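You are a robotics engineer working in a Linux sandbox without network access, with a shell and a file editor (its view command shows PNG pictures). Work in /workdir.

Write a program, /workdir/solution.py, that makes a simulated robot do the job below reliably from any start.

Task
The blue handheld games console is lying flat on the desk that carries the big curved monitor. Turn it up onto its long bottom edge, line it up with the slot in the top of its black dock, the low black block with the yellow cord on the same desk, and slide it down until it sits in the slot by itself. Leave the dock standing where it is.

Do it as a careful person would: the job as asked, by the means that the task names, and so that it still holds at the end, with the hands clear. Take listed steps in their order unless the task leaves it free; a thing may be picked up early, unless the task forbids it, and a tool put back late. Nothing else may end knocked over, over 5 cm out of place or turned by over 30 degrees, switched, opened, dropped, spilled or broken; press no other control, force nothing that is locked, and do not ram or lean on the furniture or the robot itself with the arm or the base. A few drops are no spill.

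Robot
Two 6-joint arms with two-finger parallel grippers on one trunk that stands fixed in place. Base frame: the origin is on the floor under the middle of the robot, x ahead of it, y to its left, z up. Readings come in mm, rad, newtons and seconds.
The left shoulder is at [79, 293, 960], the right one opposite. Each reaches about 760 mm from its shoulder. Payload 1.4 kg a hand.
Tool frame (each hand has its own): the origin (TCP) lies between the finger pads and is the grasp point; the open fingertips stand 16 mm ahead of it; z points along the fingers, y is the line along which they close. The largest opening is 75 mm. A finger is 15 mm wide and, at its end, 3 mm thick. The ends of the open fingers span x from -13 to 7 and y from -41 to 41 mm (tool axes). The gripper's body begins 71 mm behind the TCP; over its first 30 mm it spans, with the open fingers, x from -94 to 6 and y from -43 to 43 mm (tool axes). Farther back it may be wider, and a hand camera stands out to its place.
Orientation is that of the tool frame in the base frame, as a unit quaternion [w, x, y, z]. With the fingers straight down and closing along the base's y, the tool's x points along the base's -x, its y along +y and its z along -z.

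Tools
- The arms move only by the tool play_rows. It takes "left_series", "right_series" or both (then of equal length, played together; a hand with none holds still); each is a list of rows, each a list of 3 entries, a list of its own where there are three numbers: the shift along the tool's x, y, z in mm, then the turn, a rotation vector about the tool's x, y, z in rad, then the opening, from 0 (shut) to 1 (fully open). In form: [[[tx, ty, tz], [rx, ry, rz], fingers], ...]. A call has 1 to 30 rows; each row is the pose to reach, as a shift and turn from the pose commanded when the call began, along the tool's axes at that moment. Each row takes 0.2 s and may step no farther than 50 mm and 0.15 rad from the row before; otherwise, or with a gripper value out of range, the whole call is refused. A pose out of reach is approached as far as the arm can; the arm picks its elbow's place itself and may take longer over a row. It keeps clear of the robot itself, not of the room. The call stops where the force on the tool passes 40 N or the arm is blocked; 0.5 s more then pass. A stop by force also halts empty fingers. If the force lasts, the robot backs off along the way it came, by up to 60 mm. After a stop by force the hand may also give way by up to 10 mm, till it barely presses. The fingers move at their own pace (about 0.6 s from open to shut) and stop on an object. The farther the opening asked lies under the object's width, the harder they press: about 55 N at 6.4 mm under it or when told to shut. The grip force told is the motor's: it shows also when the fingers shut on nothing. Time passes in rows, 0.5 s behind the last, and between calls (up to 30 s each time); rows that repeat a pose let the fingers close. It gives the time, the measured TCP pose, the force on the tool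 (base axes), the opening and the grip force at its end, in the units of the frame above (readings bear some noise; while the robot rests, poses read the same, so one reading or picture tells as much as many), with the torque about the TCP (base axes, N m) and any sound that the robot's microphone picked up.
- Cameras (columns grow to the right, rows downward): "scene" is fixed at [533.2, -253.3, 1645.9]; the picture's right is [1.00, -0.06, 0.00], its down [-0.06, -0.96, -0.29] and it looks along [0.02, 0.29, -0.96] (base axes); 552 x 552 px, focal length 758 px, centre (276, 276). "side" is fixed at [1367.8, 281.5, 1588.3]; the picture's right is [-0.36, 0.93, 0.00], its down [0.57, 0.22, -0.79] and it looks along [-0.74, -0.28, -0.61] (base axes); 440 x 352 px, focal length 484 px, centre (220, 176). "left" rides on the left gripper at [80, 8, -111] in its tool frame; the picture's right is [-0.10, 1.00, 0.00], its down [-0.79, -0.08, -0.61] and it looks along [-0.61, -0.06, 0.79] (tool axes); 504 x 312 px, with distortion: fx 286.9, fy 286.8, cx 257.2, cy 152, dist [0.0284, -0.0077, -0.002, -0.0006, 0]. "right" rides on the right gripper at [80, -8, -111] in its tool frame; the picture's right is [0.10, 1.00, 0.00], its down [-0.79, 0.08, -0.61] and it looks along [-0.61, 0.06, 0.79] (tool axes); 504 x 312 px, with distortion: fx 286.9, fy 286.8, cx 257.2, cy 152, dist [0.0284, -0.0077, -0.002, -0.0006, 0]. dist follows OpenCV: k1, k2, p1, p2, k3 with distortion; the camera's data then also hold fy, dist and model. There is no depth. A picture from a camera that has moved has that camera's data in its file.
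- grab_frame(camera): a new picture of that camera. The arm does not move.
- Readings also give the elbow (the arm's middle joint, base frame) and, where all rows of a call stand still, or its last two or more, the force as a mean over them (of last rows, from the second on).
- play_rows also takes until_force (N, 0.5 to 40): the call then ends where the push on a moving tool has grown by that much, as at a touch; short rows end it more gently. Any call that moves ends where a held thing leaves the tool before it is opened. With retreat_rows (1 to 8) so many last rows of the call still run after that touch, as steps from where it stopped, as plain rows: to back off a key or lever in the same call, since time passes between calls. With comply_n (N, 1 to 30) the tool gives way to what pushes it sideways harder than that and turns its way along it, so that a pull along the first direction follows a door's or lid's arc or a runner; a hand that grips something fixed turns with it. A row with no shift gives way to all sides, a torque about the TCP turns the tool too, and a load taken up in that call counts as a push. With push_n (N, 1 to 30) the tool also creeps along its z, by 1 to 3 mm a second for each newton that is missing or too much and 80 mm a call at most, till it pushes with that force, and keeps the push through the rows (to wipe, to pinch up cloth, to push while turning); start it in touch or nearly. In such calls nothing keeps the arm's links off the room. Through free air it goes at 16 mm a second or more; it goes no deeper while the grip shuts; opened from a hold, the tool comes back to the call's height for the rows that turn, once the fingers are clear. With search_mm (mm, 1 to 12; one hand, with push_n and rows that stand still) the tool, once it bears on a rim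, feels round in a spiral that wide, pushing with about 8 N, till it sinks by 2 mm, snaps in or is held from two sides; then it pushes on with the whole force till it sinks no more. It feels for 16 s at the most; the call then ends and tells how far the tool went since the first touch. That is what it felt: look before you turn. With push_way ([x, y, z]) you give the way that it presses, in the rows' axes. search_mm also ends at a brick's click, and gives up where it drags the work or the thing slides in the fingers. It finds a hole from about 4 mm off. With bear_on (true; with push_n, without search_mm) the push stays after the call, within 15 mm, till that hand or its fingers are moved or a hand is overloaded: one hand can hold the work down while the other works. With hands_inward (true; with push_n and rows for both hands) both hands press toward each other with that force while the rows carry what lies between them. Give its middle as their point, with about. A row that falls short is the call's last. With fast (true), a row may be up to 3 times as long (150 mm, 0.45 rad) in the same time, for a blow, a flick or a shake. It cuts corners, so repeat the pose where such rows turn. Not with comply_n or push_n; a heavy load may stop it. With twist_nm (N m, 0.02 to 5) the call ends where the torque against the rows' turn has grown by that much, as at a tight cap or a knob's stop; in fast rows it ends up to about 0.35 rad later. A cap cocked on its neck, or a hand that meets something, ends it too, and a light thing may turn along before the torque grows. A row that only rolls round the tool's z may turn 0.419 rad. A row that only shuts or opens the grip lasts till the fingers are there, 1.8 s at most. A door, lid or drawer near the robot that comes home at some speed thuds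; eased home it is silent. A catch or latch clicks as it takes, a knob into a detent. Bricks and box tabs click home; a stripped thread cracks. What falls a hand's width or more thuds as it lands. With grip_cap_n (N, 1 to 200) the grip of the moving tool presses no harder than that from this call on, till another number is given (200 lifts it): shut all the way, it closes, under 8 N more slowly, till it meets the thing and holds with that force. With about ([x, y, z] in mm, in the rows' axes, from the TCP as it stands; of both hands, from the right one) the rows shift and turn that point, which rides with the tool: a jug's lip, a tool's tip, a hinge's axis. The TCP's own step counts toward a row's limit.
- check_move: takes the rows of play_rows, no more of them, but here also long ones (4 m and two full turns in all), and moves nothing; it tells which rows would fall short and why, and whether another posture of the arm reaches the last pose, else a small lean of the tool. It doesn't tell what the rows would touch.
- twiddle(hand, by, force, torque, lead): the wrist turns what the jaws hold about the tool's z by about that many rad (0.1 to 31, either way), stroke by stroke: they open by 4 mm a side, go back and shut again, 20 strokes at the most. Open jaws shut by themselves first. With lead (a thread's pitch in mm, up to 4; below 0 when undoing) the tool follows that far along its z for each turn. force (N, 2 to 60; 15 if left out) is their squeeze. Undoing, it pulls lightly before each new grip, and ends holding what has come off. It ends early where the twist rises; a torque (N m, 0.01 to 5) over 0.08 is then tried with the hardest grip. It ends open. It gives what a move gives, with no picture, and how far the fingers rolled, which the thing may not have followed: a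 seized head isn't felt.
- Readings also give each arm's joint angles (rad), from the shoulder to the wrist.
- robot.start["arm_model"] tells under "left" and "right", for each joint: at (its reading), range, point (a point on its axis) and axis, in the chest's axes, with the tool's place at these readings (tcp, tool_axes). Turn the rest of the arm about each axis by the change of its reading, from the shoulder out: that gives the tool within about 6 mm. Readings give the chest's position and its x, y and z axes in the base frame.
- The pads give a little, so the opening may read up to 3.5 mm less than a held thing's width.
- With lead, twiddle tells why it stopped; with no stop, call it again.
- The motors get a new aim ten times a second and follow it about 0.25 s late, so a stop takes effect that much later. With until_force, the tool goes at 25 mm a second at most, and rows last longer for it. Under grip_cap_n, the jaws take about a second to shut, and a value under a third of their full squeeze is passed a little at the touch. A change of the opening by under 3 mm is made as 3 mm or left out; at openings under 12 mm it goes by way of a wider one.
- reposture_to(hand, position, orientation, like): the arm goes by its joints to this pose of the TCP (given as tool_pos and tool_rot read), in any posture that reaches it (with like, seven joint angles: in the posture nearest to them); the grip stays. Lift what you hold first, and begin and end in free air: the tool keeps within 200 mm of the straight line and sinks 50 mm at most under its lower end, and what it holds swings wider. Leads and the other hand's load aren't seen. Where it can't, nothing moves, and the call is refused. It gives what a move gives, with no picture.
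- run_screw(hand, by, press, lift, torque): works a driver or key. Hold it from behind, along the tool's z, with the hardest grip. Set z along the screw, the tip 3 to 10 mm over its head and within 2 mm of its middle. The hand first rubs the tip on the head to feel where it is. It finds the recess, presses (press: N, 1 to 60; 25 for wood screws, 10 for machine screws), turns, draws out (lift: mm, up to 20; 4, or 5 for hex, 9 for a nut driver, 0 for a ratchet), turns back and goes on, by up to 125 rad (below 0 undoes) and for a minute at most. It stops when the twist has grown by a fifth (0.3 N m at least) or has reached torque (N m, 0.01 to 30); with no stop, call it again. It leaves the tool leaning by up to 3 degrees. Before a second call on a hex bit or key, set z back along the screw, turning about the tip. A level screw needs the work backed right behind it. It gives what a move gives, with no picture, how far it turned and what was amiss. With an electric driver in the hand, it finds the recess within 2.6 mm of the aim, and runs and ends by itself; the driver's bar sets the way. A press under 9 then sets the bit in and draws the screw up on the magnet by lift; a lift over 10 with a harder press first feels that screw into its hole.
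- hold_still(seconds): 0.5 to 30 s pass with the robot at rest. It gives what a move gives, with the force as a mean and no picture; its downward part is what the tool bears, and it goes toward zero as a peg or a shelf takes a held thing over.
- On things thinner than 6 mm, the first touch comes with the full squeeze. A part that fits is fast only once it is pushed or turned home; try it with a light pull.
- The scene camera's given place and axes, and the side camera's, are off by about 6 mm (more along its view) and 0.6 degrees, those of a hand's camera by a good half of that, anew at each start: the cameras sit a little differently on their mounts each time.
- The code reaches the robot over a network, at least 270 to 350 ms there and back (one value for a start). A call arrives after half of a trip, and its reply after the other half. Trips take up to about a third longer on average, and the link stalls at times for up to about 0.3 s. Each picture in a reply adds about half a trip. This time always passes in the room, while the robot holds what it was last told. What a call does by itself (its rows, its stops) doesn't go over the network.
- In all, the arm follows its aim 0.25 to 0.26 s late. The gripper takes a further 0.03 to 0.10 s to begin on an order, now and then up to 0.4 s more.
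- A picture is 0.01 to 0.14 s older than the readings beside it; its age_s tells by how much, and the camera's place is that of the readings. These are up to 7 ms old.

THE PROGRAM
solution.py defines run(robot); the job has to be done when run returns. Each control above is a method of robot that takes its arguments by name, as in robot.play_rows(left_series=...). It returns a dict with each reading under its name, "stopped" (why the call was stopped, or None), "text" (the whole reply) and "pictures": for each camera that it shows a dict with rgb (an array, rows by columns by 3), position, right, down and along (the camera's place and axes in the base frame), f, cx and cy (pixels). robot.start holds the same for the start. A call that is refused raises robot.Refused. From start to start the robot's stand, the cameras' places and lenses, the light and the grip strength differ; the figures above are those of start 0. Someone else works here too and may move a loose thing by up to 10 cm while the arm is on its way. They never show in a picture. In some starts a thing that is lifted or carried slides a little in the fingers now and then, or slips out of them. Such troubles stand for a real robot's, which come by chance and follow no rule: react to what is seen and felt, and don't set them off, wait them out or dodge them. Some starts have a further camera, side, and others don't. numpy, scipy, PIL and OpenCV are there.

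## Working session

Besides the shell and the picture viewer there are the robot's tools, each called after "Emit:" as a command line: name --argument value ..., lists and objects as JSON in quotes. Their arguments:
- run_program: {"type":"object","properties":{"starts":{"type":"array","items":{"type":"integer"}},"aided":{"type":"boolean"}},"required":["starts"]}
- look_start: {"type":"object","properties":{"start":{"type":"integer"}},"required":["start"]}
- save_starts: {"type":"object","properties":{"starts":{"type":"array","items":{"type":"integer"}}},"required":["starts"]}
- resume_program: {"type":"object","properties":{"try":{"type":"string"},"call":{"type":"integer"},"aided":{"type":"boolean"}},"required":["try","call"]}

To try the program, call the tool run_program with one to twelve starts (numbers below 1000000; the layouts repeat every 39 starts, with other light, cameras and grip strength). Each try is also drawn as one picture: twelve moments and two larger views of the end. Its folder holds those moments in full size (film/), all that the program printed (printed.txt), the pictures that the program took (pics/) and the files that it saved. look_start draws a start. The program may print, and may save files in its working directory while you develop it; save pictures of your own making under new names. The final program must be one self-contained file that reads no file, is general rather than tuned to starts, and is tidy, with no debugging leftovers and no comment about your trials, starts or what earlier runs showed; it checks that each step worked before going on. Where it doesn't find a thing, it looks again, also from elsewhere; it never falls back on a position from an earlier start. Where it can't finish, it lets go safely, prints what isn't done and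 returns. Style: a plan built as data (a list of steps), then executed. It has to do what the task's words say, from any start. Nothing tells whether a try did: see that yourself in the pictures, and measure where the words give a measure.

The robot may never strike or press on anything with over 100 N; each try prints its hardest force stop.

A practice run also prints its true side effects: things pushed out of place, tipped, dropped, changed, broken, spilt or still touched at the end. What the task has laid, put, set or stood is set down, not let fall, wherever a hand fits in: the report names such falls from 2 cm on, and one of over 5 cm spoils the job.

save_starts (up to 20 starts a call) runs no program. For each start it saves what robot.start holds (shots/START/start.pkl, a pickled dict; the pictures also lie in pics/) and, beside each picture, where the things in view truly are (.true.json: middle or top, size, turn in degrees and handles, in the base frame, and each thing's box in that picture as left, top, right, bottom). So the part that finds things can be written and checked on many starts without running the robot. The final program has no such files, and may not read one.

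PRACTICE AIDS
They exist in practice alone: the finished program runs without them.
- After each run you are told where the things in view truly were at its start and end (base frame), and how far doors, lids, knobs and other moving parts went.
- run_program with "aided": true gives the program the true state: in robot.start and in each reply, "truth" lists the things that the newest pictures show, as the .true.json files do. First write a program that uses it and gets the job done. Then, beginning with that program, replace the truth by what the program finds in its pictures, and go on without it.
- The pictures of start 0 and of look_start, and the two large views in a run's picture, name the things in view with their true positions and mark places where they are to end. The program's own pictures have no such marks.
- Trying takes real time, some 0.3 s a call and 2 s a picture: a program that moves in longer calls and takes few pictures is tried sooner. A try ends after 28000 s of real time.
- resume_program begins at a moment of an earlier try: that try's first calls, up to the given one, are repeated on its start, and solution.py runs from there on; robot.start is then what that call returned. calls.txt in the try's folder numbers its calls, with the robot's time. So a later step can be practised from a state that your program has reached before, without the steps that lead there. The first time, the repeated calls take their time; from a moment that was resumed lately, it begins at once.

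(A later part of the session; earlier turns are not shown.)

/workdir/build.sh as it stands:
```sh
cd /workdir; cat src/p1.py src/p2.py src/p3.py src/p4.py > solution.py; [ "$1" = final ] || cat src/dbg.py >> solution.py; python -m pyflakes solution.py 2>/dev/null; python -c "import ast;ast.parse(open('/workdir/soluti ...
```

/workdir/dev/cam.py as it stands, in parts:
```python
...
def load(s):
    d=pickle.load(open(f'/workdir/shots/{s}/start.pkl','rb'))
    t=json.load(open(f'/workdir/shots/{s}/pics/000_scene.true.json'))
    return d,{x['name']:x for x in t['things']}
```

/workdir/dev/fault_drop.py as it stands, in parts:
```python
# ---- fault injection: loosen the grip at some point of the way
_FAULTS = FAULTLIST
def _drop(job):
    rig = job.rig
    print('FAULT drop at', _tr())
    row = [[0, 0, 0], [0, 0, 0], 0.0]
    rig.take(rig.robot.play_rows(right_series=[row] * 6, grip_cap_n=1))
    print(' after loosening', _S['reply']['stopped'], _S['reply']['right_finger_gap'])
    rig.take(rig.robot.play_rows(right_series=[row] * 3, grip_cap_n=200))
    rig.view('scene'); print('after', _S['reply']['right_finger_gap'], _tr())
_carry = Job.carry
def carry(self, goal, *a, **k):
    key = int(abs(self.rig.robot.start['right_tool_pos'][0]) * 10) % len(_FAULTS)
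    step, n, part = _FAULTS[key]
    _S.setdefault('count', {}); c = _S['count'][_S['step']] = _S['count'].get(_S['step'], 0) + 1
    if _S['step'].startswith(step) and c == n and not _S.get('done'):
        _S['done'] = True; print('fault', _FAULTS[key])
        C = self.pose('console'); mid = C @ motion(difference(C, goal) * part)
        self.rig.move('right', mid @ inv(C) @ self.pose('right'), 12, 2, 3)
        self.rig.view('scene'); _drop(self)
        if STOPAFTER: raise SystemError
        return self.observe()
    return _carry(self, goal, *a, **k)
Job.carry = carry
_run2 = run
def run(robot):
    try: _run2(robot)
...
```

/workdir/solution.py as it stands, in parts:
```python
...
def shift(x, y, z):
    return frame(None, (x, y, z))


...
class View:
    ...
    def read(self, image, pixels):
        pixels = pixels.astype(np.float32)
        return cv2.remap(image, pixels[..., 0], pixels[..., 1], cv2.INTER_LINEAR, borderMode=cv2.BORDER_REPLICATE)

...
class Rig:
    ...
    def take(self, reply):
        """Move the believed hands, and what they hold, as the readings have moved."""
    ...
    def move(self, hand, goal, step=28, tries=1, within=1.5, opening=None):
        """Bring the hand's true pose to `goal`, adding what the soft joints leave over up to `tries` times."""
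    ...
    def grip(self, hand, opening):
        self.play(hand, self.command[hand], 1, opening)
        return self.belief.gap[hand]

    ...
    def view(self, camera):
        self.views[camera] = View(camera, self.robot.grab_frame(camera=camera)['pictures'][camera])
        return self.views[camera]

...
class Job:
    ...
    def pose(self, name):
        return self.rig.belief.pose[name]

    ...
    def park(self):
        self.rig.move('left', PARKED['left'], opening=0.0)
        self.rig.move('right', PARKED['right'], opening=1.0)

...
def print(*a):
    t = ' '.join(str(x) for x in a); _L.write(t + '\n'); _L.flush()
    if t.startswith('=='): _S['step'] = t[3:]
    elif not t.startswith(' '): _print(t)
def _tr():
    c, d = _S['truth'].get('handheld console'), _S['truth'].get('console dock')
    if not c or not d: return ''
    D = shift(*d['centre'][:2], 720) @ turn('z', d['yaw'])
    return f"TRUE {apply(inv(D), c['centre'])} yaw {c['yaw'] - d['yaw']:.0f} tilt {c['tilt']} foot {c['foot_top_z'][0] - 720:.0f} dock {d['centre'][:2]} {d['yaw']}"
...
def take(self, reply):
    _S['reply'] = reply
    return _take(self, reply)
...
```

Emit:
run_program --starts '[0,1,2,3,7,8,9,10]' --aided true

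```text
start 0: the program ran to its end; ended at 71 s after 56 calls; force stops 0; side effects: handheld is still touched; picture: runs/015_start0/film.png
truly, at the start (base frame, mm): handheld console middle [640.0, -166.0, 729.0], turned 0.0 degrees; console dock slot top [628.0, 85.0, 732.0], turned 28.0 degrees; console dock middle [628.0, 85.0, 770.0], turned 28.0 degrees; curved monitor power button middle [719.0, -11.0, 901.0], slid to -0.0 (shut 0.0, open 2.0)
truly, at the end (base frame, mm): handheld console middle [652.0, 31.0, 798.0], turned 27.0 degrees; console dock slot top [628.0, 85.0, 732.0], turned 28.0 degrees; console dock middle [628.0, 85.0, 770.0], turned 28.0 degrees; curved monitor power button middle [719.0, -11.0, 901.0], slid to -0.0 (shut 0.0, open 2.0); coiled earphone lead middle [900.0, -120.0, 724.0], turned 117.0 degrees; round marker middle [941.0, 50.0, 729.0], turned -15.0 degrees; round marker middle [901.0, 175.0, 729.0], turned -60.0 degrees
truly, parts that move: curved monitor power button slides from 0 (shut) to 2 (open) mm: -0 at the start, -0 to -0 on the way, -0 at the end
fault ('line', 1, 0)
FAULT drop at TRUE [ -2.3 -57.7 106. ] yaw 0 tilt 1 foot 59 dock [628.0, 85.0] 28.0
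after 17.8 TRUE [ -4.2 -58.9  78. ] yaw -1 tilt 25 foot -13 dock [628.0, 85.0] 28.0

start 1: the program ran to its end; ended at 49 s after 39 calls; force stops 0; side effects: handheld is still touched; picture: runs/015_start1/film.png
truly, at the start (base frame, mm): handheld console middle [640.0, -66.0, 729.0], turned 0.0 degrees; console dock slot top [628.0, 185.0, 732.0], turned 28.0 degrees; console dock middle [628.0, 185.0, 770.0], turned 28.0 degrees
truly, at the end (base frame, mm): handheld console middle [645.0, -9.0, 779.0], turned -1.0 degrees; console dock slot top [628.0, 185.0, 732.0], turned 28.0 degrees; console dock middle [628.0, 185.0, 770.0], turned 28.0 degrees; coiled earphone lead middle [900.0, -20.0, 724.0], turned 117.0 degrees; round marker middle [941.0, 151.0, 729.0], turned -15.0 degrees
truly, parts that move: curved monitor power button slides from 0 (shut) to 2 (open) mm: -0 at the start, -0 to -0 on the way, -0 at the end
fault ('turn', 2, 1)
FAULT drop at TRUE [ -83.7 -178.6   69. ] yaw -28 tilt 1 foot 21 dock [628.0, 185.0] 28.0
after 17.8 TRUE [ -76.1 -179.3   59. ] yaw -29 tilt 10 foot -7 dock [628.0, 185.0] 28.0

start 2: the program ran to its end; ended at 69 s after 61 calls; force stops 0; side effects: handheld is still touched; picture: runs/015_start2/film.png
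truly, at the start (base frame, mm): handheld console middle [590.0, -116.0, 729.0], turned 0.0 degrees; console dock slot top [578.0, 135.0, 732.0], turned 28.0 degrees; console dock middle [578.0, 135.0, 770.0], turned 28.0 degrees; curved monitor power button middle [669.0, 39.0, 901.0], slid to -0.0 (shut 0.0, open 2.0)
truly, at the end (base frame, mm): handheld console middle [578.0, 124.0, 823.0], turned 27.0 degrees; console dock slot top [578.0, 135.0, 732.0], turned 28.0 degrees; console dock middle [578.0, 135.0, 770.0], turned 28.0 degrees; curved monitor power button middle [669.0, 39.0, 901.0], slid to -0.0 (shut 0.0, open 2.0); round marker middle [851.0, 225.0, 729.0], turned -60.0 degrees; coiled earphone lead middle [850.0, -70.0, 724.0], turned 117.0 degrees; round marker middle [891.0, 100.0, 729.0], turned -15.0 degrees
truly, parts that move: curved monitor power button slides from 0 (shut) to 2 (open) mm: -0 at the start, -0 to -0 on the way, -0 at the end
fault ('line', 1, 1)
FAULT drop at TRUE [-11.5 -10.9 115. ] yaw 0 tilt 2 foot 67 dock [578.0, 135.0] 28.0
after 17.9 TRUE [ -5.2  -9.7 103. ] yaw -1 tilt 13 foot 31 dock [578.0, 135.0] 28.0

start 3: the program ran to its end; ended at 58 s after 46 calls; force stops 0; side effects: handheld is still touched; picture: runs/015_start3/film.png
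truly, at the start (base frame, mm): handheld console middle [640.0, -116.0, 729.0], turned 0.0 degrees; console dock slot top [628.0, 135.0, 732.0], turned 28.0 degrees; console dock middle [628.0, 135.0, 770.0], turned 28.0 degrees; curved monitor power button middle [719.0, 39.0, 901.0], slid to -0.0 (shut 0.0, open 2.0)
truly, at the end (base frame, mm): handheld console middle [670.0, 61.0, 781.0], turned 27.0 degrees; console dock slot top [628.0, 135.0, 732.0], turned 28.0 degrees; console dock middle [628.0, 135.0, 770.0], turned 28.0 degrees; curved monitor power button middle [719.0, 39.0, 901.0], slid to -0.0 (shut 0.0, open 2.0); coiled earphone lead middle [900.0, -70.0, 724.0], turned 117.0 degrees; round marker middle [941.0, 100.0, 729.0], turned -15.0 degrees; round marker middle [901.0, 225.0, 729.0], turned -60.0 degrees; round marker middle [986.0, 169.0, 729.0], turned -80.0 degrees
truly, parts that move: curved monitor power button slides from 0 (shut) to 2 (open) mm: -0 at the start, -0 to -0 on the way, -0 at the end
fault ('bring', 1, 1)
FAULT drop at TRUE [ -2.1 -84.9  70. ] yaw -1 tilt 1 foot 22 dock [628.0, 135.0] 28.0
after 17.8 TRUE [  2.3 -85.1  61. ] yaw -1 tilt 10 foot -5 dock [628.0, 135.0] 28.0

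start 7: the program ran to its end; ended at 81 s after 70 calls; force stops 0; side effects: handheld is still touched; picture: runs/015_start7/film.png
truly, at the start (base frame, mm): handheld console middle [640.0, -116.0, 729.0], turned 0.0 degrees; console dock slot top [628.0, 135.0, 732.0], turned 28.0 degrees; console dock middle [628.0, 135.0, 770.0], turned 28.0 degrees; curved monitor power button middle [719.0, 39.0, 901.0], slid to -0.0 (shut 0.0, open 2.0)
truly, at the end (base frame, mm): handheld console middle [649.0, 83.0, 797.0], turned 28.0 degrees; console dock slot top [628.0, 135.0, 732.0], turned 28.0 degrees; console dock middle [628.0, 135.0, 770.0], turned 28.0 degrees; curved monitor power button middle [719.0, 39.0, 901.0], slid to -0.0 (shut 0.0, open 2.0); coiled earphone lead middle [900.0, -70.0, 724.0], turned 117.0 degrees; round marker middle [941.0, 100.0, 729.0], turned -15.0 degrees; round marker middle [901.0, 225.0, 729.0], turned -60.0 degrees
truly, parts that move: curved monitor power button slides from 0 (shut) to 2 (open) mm: -0 at the start, -0 to -0 on the way, -0 at the end
fault ('line', 1, 0)
FAULT drop at TRUE [ -0.1 -57.7 111. ] yaw 0 tilt 0 foot 65 dock [628.0, 135.0] 28.0
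after 17.9 TRUE [ -5.9 -55.8  77. ] yaw 0 tilt 24 foot -13 dock [628.0, 135.0] 28.0

start 8: the program ran to its end; ended at 65 s after 55 calls; force stops 0; side effects: handheld is still touched; picture: runs/015_start8/film.png
truly, at the start (base frame, mm): handheld console middle [640.0, -166.0, 729.0], turned 0.0 degrees; console dock slot top [628.0, 85.0, 732.0], turned 28.0 degrees; console dock middle [628.0, 85.0, 770.0], turned 28.0 degrees
truly, at the end (base frame, mm): handheld console middle [644.0, 55.0, 821.0], turned 27.0 degrees; console dock slot top [628.0, 85.0, 732.0], turned 28.0 degrees; console dock middle [628.0, 85.0, 770.0], turned 28.0 degrees; curved monitor power button middle [719.0, -11.0, 901.0], slid to -0.0 (shut 0.0, open 2.0); coiled earphone lead middle [900.0, -120.0, 724.0], turned 117.0 degrees; round marker middle [901.0, 175.0, 729.0], turned -60.0 degrees; round marker middle [941.0, 50.0, 729.0], turned -15.0 degrees
truly, parts that move: curved monitor power button slides from 0 (shut) to 2 (open) mm: -0 at the start, -0 to -0 on the way, -0 at the end
fault ('line', 1, 0.5)
FAULT drop at TRUE [ -6.7 -33.8 109. ] yaw 0 tilt 0 foot 63 dock [628.0, 85.0] 28.0
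after 17.9 TRUE [  0. -34. 101.] yaw -1 tilt 12 foot 32 dock [628.0, 85.0] 28.0

start 9: the program ran to its end; ended at 50 s after 40 calls; force stops 0; side effects: handheld is still touched; picture: runs/015_start9/film.png
truly, at the start (base frame, mm): handheld console middle [640.0, -66.0, 729.0], turned 0.0 degrees; console dock slot top [628.0, 185.0, 732.0], turned 28.0 degrees; console dock middle [628.0, 185.0, 770.0], turned 28.0 degrees; curved monitor power button middle [719.0, 89.0, 901.0], slid to -0.0 (shut 0.0, open 2.0)
truly, at the end (base frame, mm): handheld console middle [636.0, -33.0, 770.0], turned 0.0 degrees; console dock slot top [628.0, 185.0, 732.0], turned 28.0 degrees; console dock middle [628.0, 185.0, 770.0], turned 28.0 degrees; curved monitor power button middle [719.0, 89.0, 901.0], slid to -0.0 (shut 0.0, open 2.0); coiled earphone lead middle [900.0, -20.0, 724.0], turned 117.0 degrees
truly, parts that move: curved monitor power button slides from 0 (shut) to 2 (open) mm: -0 at the start, -0 to -0 on the way, -0 at the end
fault ('turn', 2, 0.5)
FAULT drop at TRUE [-102.  -198.3   48. ] yaw -29 tilt 23 foot -1 dock [628.0, 185.0] 28.0
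after 17.7 TRUE [ -95.3 -196.2   50. ] yaw -28 tilt 24 foot -2 dock [628.0, 185.0] 28.0

start 10: the program ran to its end; ended at 74 s after 64 calls; force stops 0; side effects: handheld is still touched; picture: runs/015_start10/film.png
truly, at the start (base frame, mm): handheld console middle [590.0, -116.0, 729.0], turned 0.0 degrees; console dock slot top [578.0, 135.0, 732.0], turned 28.0 degrees; console dock middle [578.0, 135.0, 770.0], turned 28.0 degrees; curved monitor power button middle [669.0, 39.0, 901.0], slid to -0.0 (shut 0.0, open 2.0)
truly, at the end (base frame, mm): handheld console middle [592.0, 103.0, 820.0], turned 27.0 degrees; console dock slot top [578.0, 135.0, 732.0], turned 28.0 degrees; console dock middle [578.0, 135.0, 770.0], turned 28.0 degrees; curved monitor power button middle [669.0, 39.0, 901.0], slid to -0.0 (shut 0.0, open 2.0); coiled earphone lead middle [850.0, -70.0, 724.0], turned 117.0 degrees; round marker middle [851.0, 225.0, 729.0], turned -60.0 degrees; round marker middle [891.0, 101.0, 729.0], turned -15.0 degrees
truly, parts that move: curved monitor power button slides from 0 (shut) to 2 (open) mm: -0 at the start, -0 to -0 on the way, -0 at the end
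fault ('line', 1, 0.5)
FAULT drop at TRUE [ -7.1 -34.7 112. ] yaw 0 tilt 1 foot 65 dock [578.0, 135.0] 28.0
after 17.8 TRUE [ -2.7 -34.8 100. ] yaw -1 tilt 11 foot 32 dock [578.0, 135.0] 28.0
```

```bash
cd /workdir && python - <<'EOF'
s=open('dev/fault_drop.py').read()
a=s.index("    row = [[0");b=s.index("_carry = Job")
s=s[:a]+'''    if job.kind == 'pivot':
        rig.take(rig.robot.play_rows(right_series=[[[0, 0, 0], [0, 0, 0], 0.0]] * 6, grip_cap_n=1))
        rig.take(rig.robot.play_rows(right_series=[[[0, 0, 0], [0, 0, 0], 0.0]] * 3, grip_cap_n=200))
    else:
        rig.take(rig.robot.play_rows(right_series=[[[0, 0, 0], [0, 0, 0], 0.3]] * 3))
        rig.take(rig.robot.play_rows(right_series=[[[0, 0, 0], [0, 0, 0], 0.0]] * 3))
    rig.view('scene'); print('after', _S['reply']['right_finger_gap'], _tr())
'''+s[b:]
s=s.replace("step, n, part = _FAULTS[key]","step, n, part, self.kind = _FAULTS[key]")
s=s.replace("        if STOPAFTER: raise SystemError\n","""        if STOPAFTER:
            self.rig.holding = False; self.rig.grip('right', 0.5)
            self.rig.move('right', self.pose('right') @ shift(0, 0, -80)); self.park()
            pickle.dump((self.rig.view('scene').picture, _S['truth']), open('after.pkl', 'wb')); print('parked', _tr())
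            raise SystemError
""")
open('dev/fault_drop.py','w').write(s)
EOF
sh build.sh; sed "s/FAULTLIST/[('turn',2,0.5,'d'),('turn',2,1,'d'),('bring',1,1,'d'),('line',1,0,'d'),('line',1,0.5,'d'),('line',1,0.0,'d'),('line',1,1,'d')]/; s/STOPAFTER/True/" dev/fault_drop.py >> solution.py
```

```text
(no output)
```

Emit:
run_program --starts '[0,1,2,3,7,8,9]' --aided true

```text
start 0: the program ran to its end; ended at 85 s after 66 calls; force stops 0; side effects: none; picture: runs/016_start0/film.png
truly, at the start (base frame, mm): handheld console middle [640.0, -166.0, 729.0], turned 0.0 degrees; console dock slot top [628.0, 85.0, 732.0], turned 28.0 degrees; console dock middle [628.0, 85.0, 770.0], turned 28.0 degrees; curved monitor power button middle [719.0, -11.0, 901.0], slid to -0.0 (shut 0.0, open 2.0)
truly, at the end (base frame, mm): handheld console middle [650.0, 31.0, 766.0], turned 32.0 degrees; console dock slot top [628.0, 85.0, 732.0], turned 28.0 degrees; console dock middle [628.0, 85.0, 770.0], turned 28.0 degrees; curved monitor power button middle [719.0, -11.0, 901.0], slid to -0.0 (shut 0.0, open 2.0)
truly, parts that move: curved monitor power button slides from 0 (shut) to 2 (open) mm: -0 at the start, -0 to -0 on the way, -0 at the end
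fault ('line', 1, 0, 'd')
FAULT drop at TRUE [ -0.6 -58.6 111. ] yaw -1 tilt 1 foot 64 dock [628.0, 85.0] 28.0
after 0.0 TRUE [ -5.9 -58.   46. ] yaw 4 tilt 4 foot 0 dock [628.0, 85.0] 28.0
parked TRUE [ -5.9 -58.   46. ] yaw 4 tilt 4 foot 0 dock [628.0, 85.0] 28.0

start 1: the program ran to its end; ended at 56 s after 42 calls; force stops 0; side effects: none; picture: runs/016_start1/film.png
truly, at the start (base frame, mm): handheld console middle [640.0, -66.0, 729.0], turned 0.0 degrees; console dock slot top [628.0, 185.0, 732.0], turned 28.0 degrees; console dock middle [628.0, 185.0, 770.0], turned 28.0 degrees
truly, at the end (base frame, mm): handheld console middle [639.0, -10.0, 766.0], turned -1.0 degrees; console dock slot top [628.0, 185.0, 732.0], turned 28.0 degrees; console dock middle [628.0, 185.0, 770.0], turned 28.0 degrees; curved monitor power button middle [719.0, 89.0, 901.0], slid to -0.0 (shut 0.0, open 2.0)
truly, parts that move: curved monitor power button slides from 0 (shut) to 2 (open) mm: -0 at the start, -0 to -0 on the way, -0 at the end
fault ('turn', 2, 1, 'd')
FAULT drop at TRUE [ -81.4 -178.7   74. ] yaw -27 tilt 2 foot 24 dock [628.0, 185.0] 28.0
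after 17.8 TRUE [ -81.8 -177.3   46. ] yaw -29 tilt 0 foot 0 dock [628.0, 185.0] 28.0
parked TRUE [ -81.8 -177.3   46. ] yaw -29 tilt 0 foot 0 dock [628.0, 185.0] 28.0

start 2: the program ran to its end; ended at 78 s after 65 calls; force stops 0; side effects: none; picture: runs/016_start2/film.png
truly, at the start (base frame, mm): handheld console middle [590.0, -116.0, 729.0], turned 0.0 degrees; console dock slot top [578.0, 135.0, 732.0], turned 28.0 degrees; console dock middle [578.0, 135.0, 770.0], turned 28.0 degrees; curved monitor power button middle [669.0, 39.0, 901.0], slid to -0.0 (shut 0.0, open 2.0)
truly, at the end (base frame, mm): handheld console middle [586.0, 136.0, 778.0], turned 34.0 degrees; console dock slot top [581.0, 134.0, 732.0], turned 34.0 degrees; console dock middle [581.0, 134.0, 770.0], turned 34.0 degrees; curved monitor power button middle [669.0, 39.0, 901.0], slid to -0.0 (shut 0.0, open 2.0)
truly, parts that move: curved monitor power button slides from 0 (shut) to 2 (open) mm: -0 at the start, -0 to -0 on the way, -0 at the end
fault ('line', 1, 1, 'd')
FAULT drop at TRUE [-10.6 -11.4 111. ] yaw 0 tilt 2 foot 64 dock [578.0, 135.0] 28.0
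after 0.0 TRUE [ 5.3 -1.1 58. ] yaw 0 tilt 0 foot 12 dock [581.0, 134.0] 34.0
parked TRUE [ 5.3 -1.1 58. ] yaw 0 tilt 0 foot 12 dock [581.0, 134.0] 34.0

start 3: the program ran to its end; ended at 66 s after 50 calls; force stops 0; side effects: none; picture: runs/016_start3/film.png
truly, at the start (base frame, mm): handheld console middle [640.0, -116.0, 729.0], turned 0.0 degrees; console dock slot top [628.0, 135.0, 732.0], turned 28.0 degrees; console dock middle [628.0, 135.0, 770.0], turned 28.0 degrees; curved monitor power button middle [719.0, 39.0, 901.0], slid to -0.0 (shut 0.0, open 2.0)
truly, at the end (base frame, mm): handheld console middle [657.0, 58.0, 767.0], turned 27.0 degrees; console dock slot top [628.0, 135.0, 732.0], turned 28.0 degrees; console dock middle [628.0, 135.0, 770.0], turned 28.0 degrees
truly, parts that move: curved monitor power button slides from 0 (shut) to 2 (open) mm: -0 at the start, -0 to -0 on the way, -0 at the end
fault ('bring', 1, 1, 'd')
FAULT drop at TRUE [ -1.5 -79.6  71. ] yaw 0 tilt 1 foot 23 dock [628.0, 135.0] 28.0
after 17.4 TRUE [-11.  -80.2  47. ] yaw -1 tilt 1 foot 0 dock [628.0, 135.0] 28.0
parked TRUE [-10.5 -81.6  47. ] yaw -1 tilt 1 foot 0 dock [628.0, 135.0] 28.0

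start 7: the program ran to its end; ended at 90 s after 73 calls; force stops 0; side effects: none; picture: runs/016_start7/film.png
truly, at the start (base frame, mm): handheld console middle [640.0, -116.0, 729.0], turned 0.0 degrees; console dock slot top [628.0, 135.0, 732.0], turned 28.0 degrees; console dock middle [628.0, 135.0, 770.0], turned 28.0 degrees; curved monitor power button middle [719.0, 39.0, 901.0], slid to -0.0 (shut 0.0, open 2.0)
truly, at the end (base frame, mm): handheld console middle [650.0, 82.0, 766.0], turned 33.0 degrees; console dock slot top [628.0, 135.0, 732.0], turned 28.0 degrees; console dock middle [628.0, 135.0, 770.0], turned 28.0 degrees
truly, parts that move: curved monitor power button slides from 0 (shut) to 2 (open) mm: -0 at the start, -0 to -0 on the way, -0 at the end
fault ('line', 1, 0, 'd')
FAULT drop at TRUE [ -4.1 -56.7 111. ] yaw 0 tilt 0 foot 65 dock [628.0, 135.0] 28.0
after 0.0 TRUE [ -5.5 -57.1  46. ] yaw 5 tilt 3 foot 0 dock [628.0, 135.0] 28.0
parked TRUE [ -5.5 -57.1  46. ] yaw 5 tilt 3 foot 0 dock [628.0, 135.0] 28.0

start 8: the program ran to its end; ended at 73 s after 58 calls; force stops 0; side effects: none; picture: runs/016_start8/film.png
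truly, at the start (base frame, mm): handheld console middle [640.0, -166.0, 729.0], turned 0.0 degrees; console dock slot top [628.0, 85.0, 732.0], turned 28.0 degrees; console dock middle [628.0, 85.0, 770.0], turned 28.0 degrees
truly, at the end (base frame, mm): handheld console middle [643.0, 18.0, 766.0], turned 26.0 degrees; console dock slot top [628.0, 85.0, 732.0], turned 28.0 degrees; console dock middle [628.0, 85.0, 770.0], turned 28.0 degrees; curved monitor power button middle [719.0, -11.0, 901.0], slid to -0.0 (shut 0.0, open 2.0)
truly, parts that move: curved monitor power button slides from 0 (shut) to 2 (open) mm: -0 at the start, -0 to -0 on the way, -0 at the end
fault ('line', 1, 0.5, 'd')
FAULT drop at TRUE [ -7.5 -33.4 107. ] yaw 0 tilt 1 foot 61 dock [628.0, 85.0] 28.0
after 0.0 TRUE [-18.2 -66.2  46. ] yaw -2 tilt 0 foot 0 dock [628.0, 85.0] 28.0
parked TRUE [-18.2 -66.2  46. ] yaw -2 tilt 0 foot 0 dock [628.0, 85.0] 28.0

start 9: the program ran to its end; ended at 58 s after 44 calls; force stops 0; side effects: none; picture: runs/016_start9/film.png
truly, at the start (base frame, mm): handheld console middle [640.0, -66.0, 729.0], turned 0.0 degrees; console dock slot top [628.0, 185.0, 732.0], turned 28.0 degrees; console dock middle [628.0, 185.0, 770.0], turned 28.0 degrees; curved monitor power button middle [719.0, 89.0, 901.0], slid to -0.0 (shut 0.0, open 2.0)
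truly, at the end (base frame, mm): handheld console middle [629.0, -17.0, 729.0], turned -19.0 degrees; console dock slot top [628.0, 185.0, 732.0], turned 28.0 degrees; console dock middle [628.0, 185.0, 770.0], turned 28.0 degrees
truly, parts that move: curved monitor power button slides from 0 (shut) to 2 (open) mm: -0 at the start, -0 to -0 on the way, -0 at the end
fault ('turn', 2, 0.5, 'd')
FAULT drop at TRUE [-101.2 -198.8   48. ] yaw -29 tilt 23 foot -1 dock [628.0, 185.0] 28.0
after 17.7 TRUE [ -95.5 -185.9   46. ] yaw -28 tilt 25 foot 0 dock [628.0, 185.0] 28.0
parked TRUE [ -94.  -178.8    9. ] yaw -47 tilt 90 foot 0 dock [628.0, 185.0] 28.0
```

```bash
cd /workdir && python - <<'EOF'
import pickle,numpy as np,cv2
ims=[]
for s in (0,1,2,3,8,9):
    pic,tr=pickle.load(open(f'runs/016_start{s}/after.pkl','rb'))
    ims.append(cv2.resize(pic['rgb'][40:480,150:550].astype(np.uint8),None,fx=1.1,fy=1.1))
cv2.imwrite('dev/a.jpg',np.vstack([np.hstack(ims[:3]),np.hstack(ims[3:])])[...,::-1])
EOF
```

```text
(no output)
```

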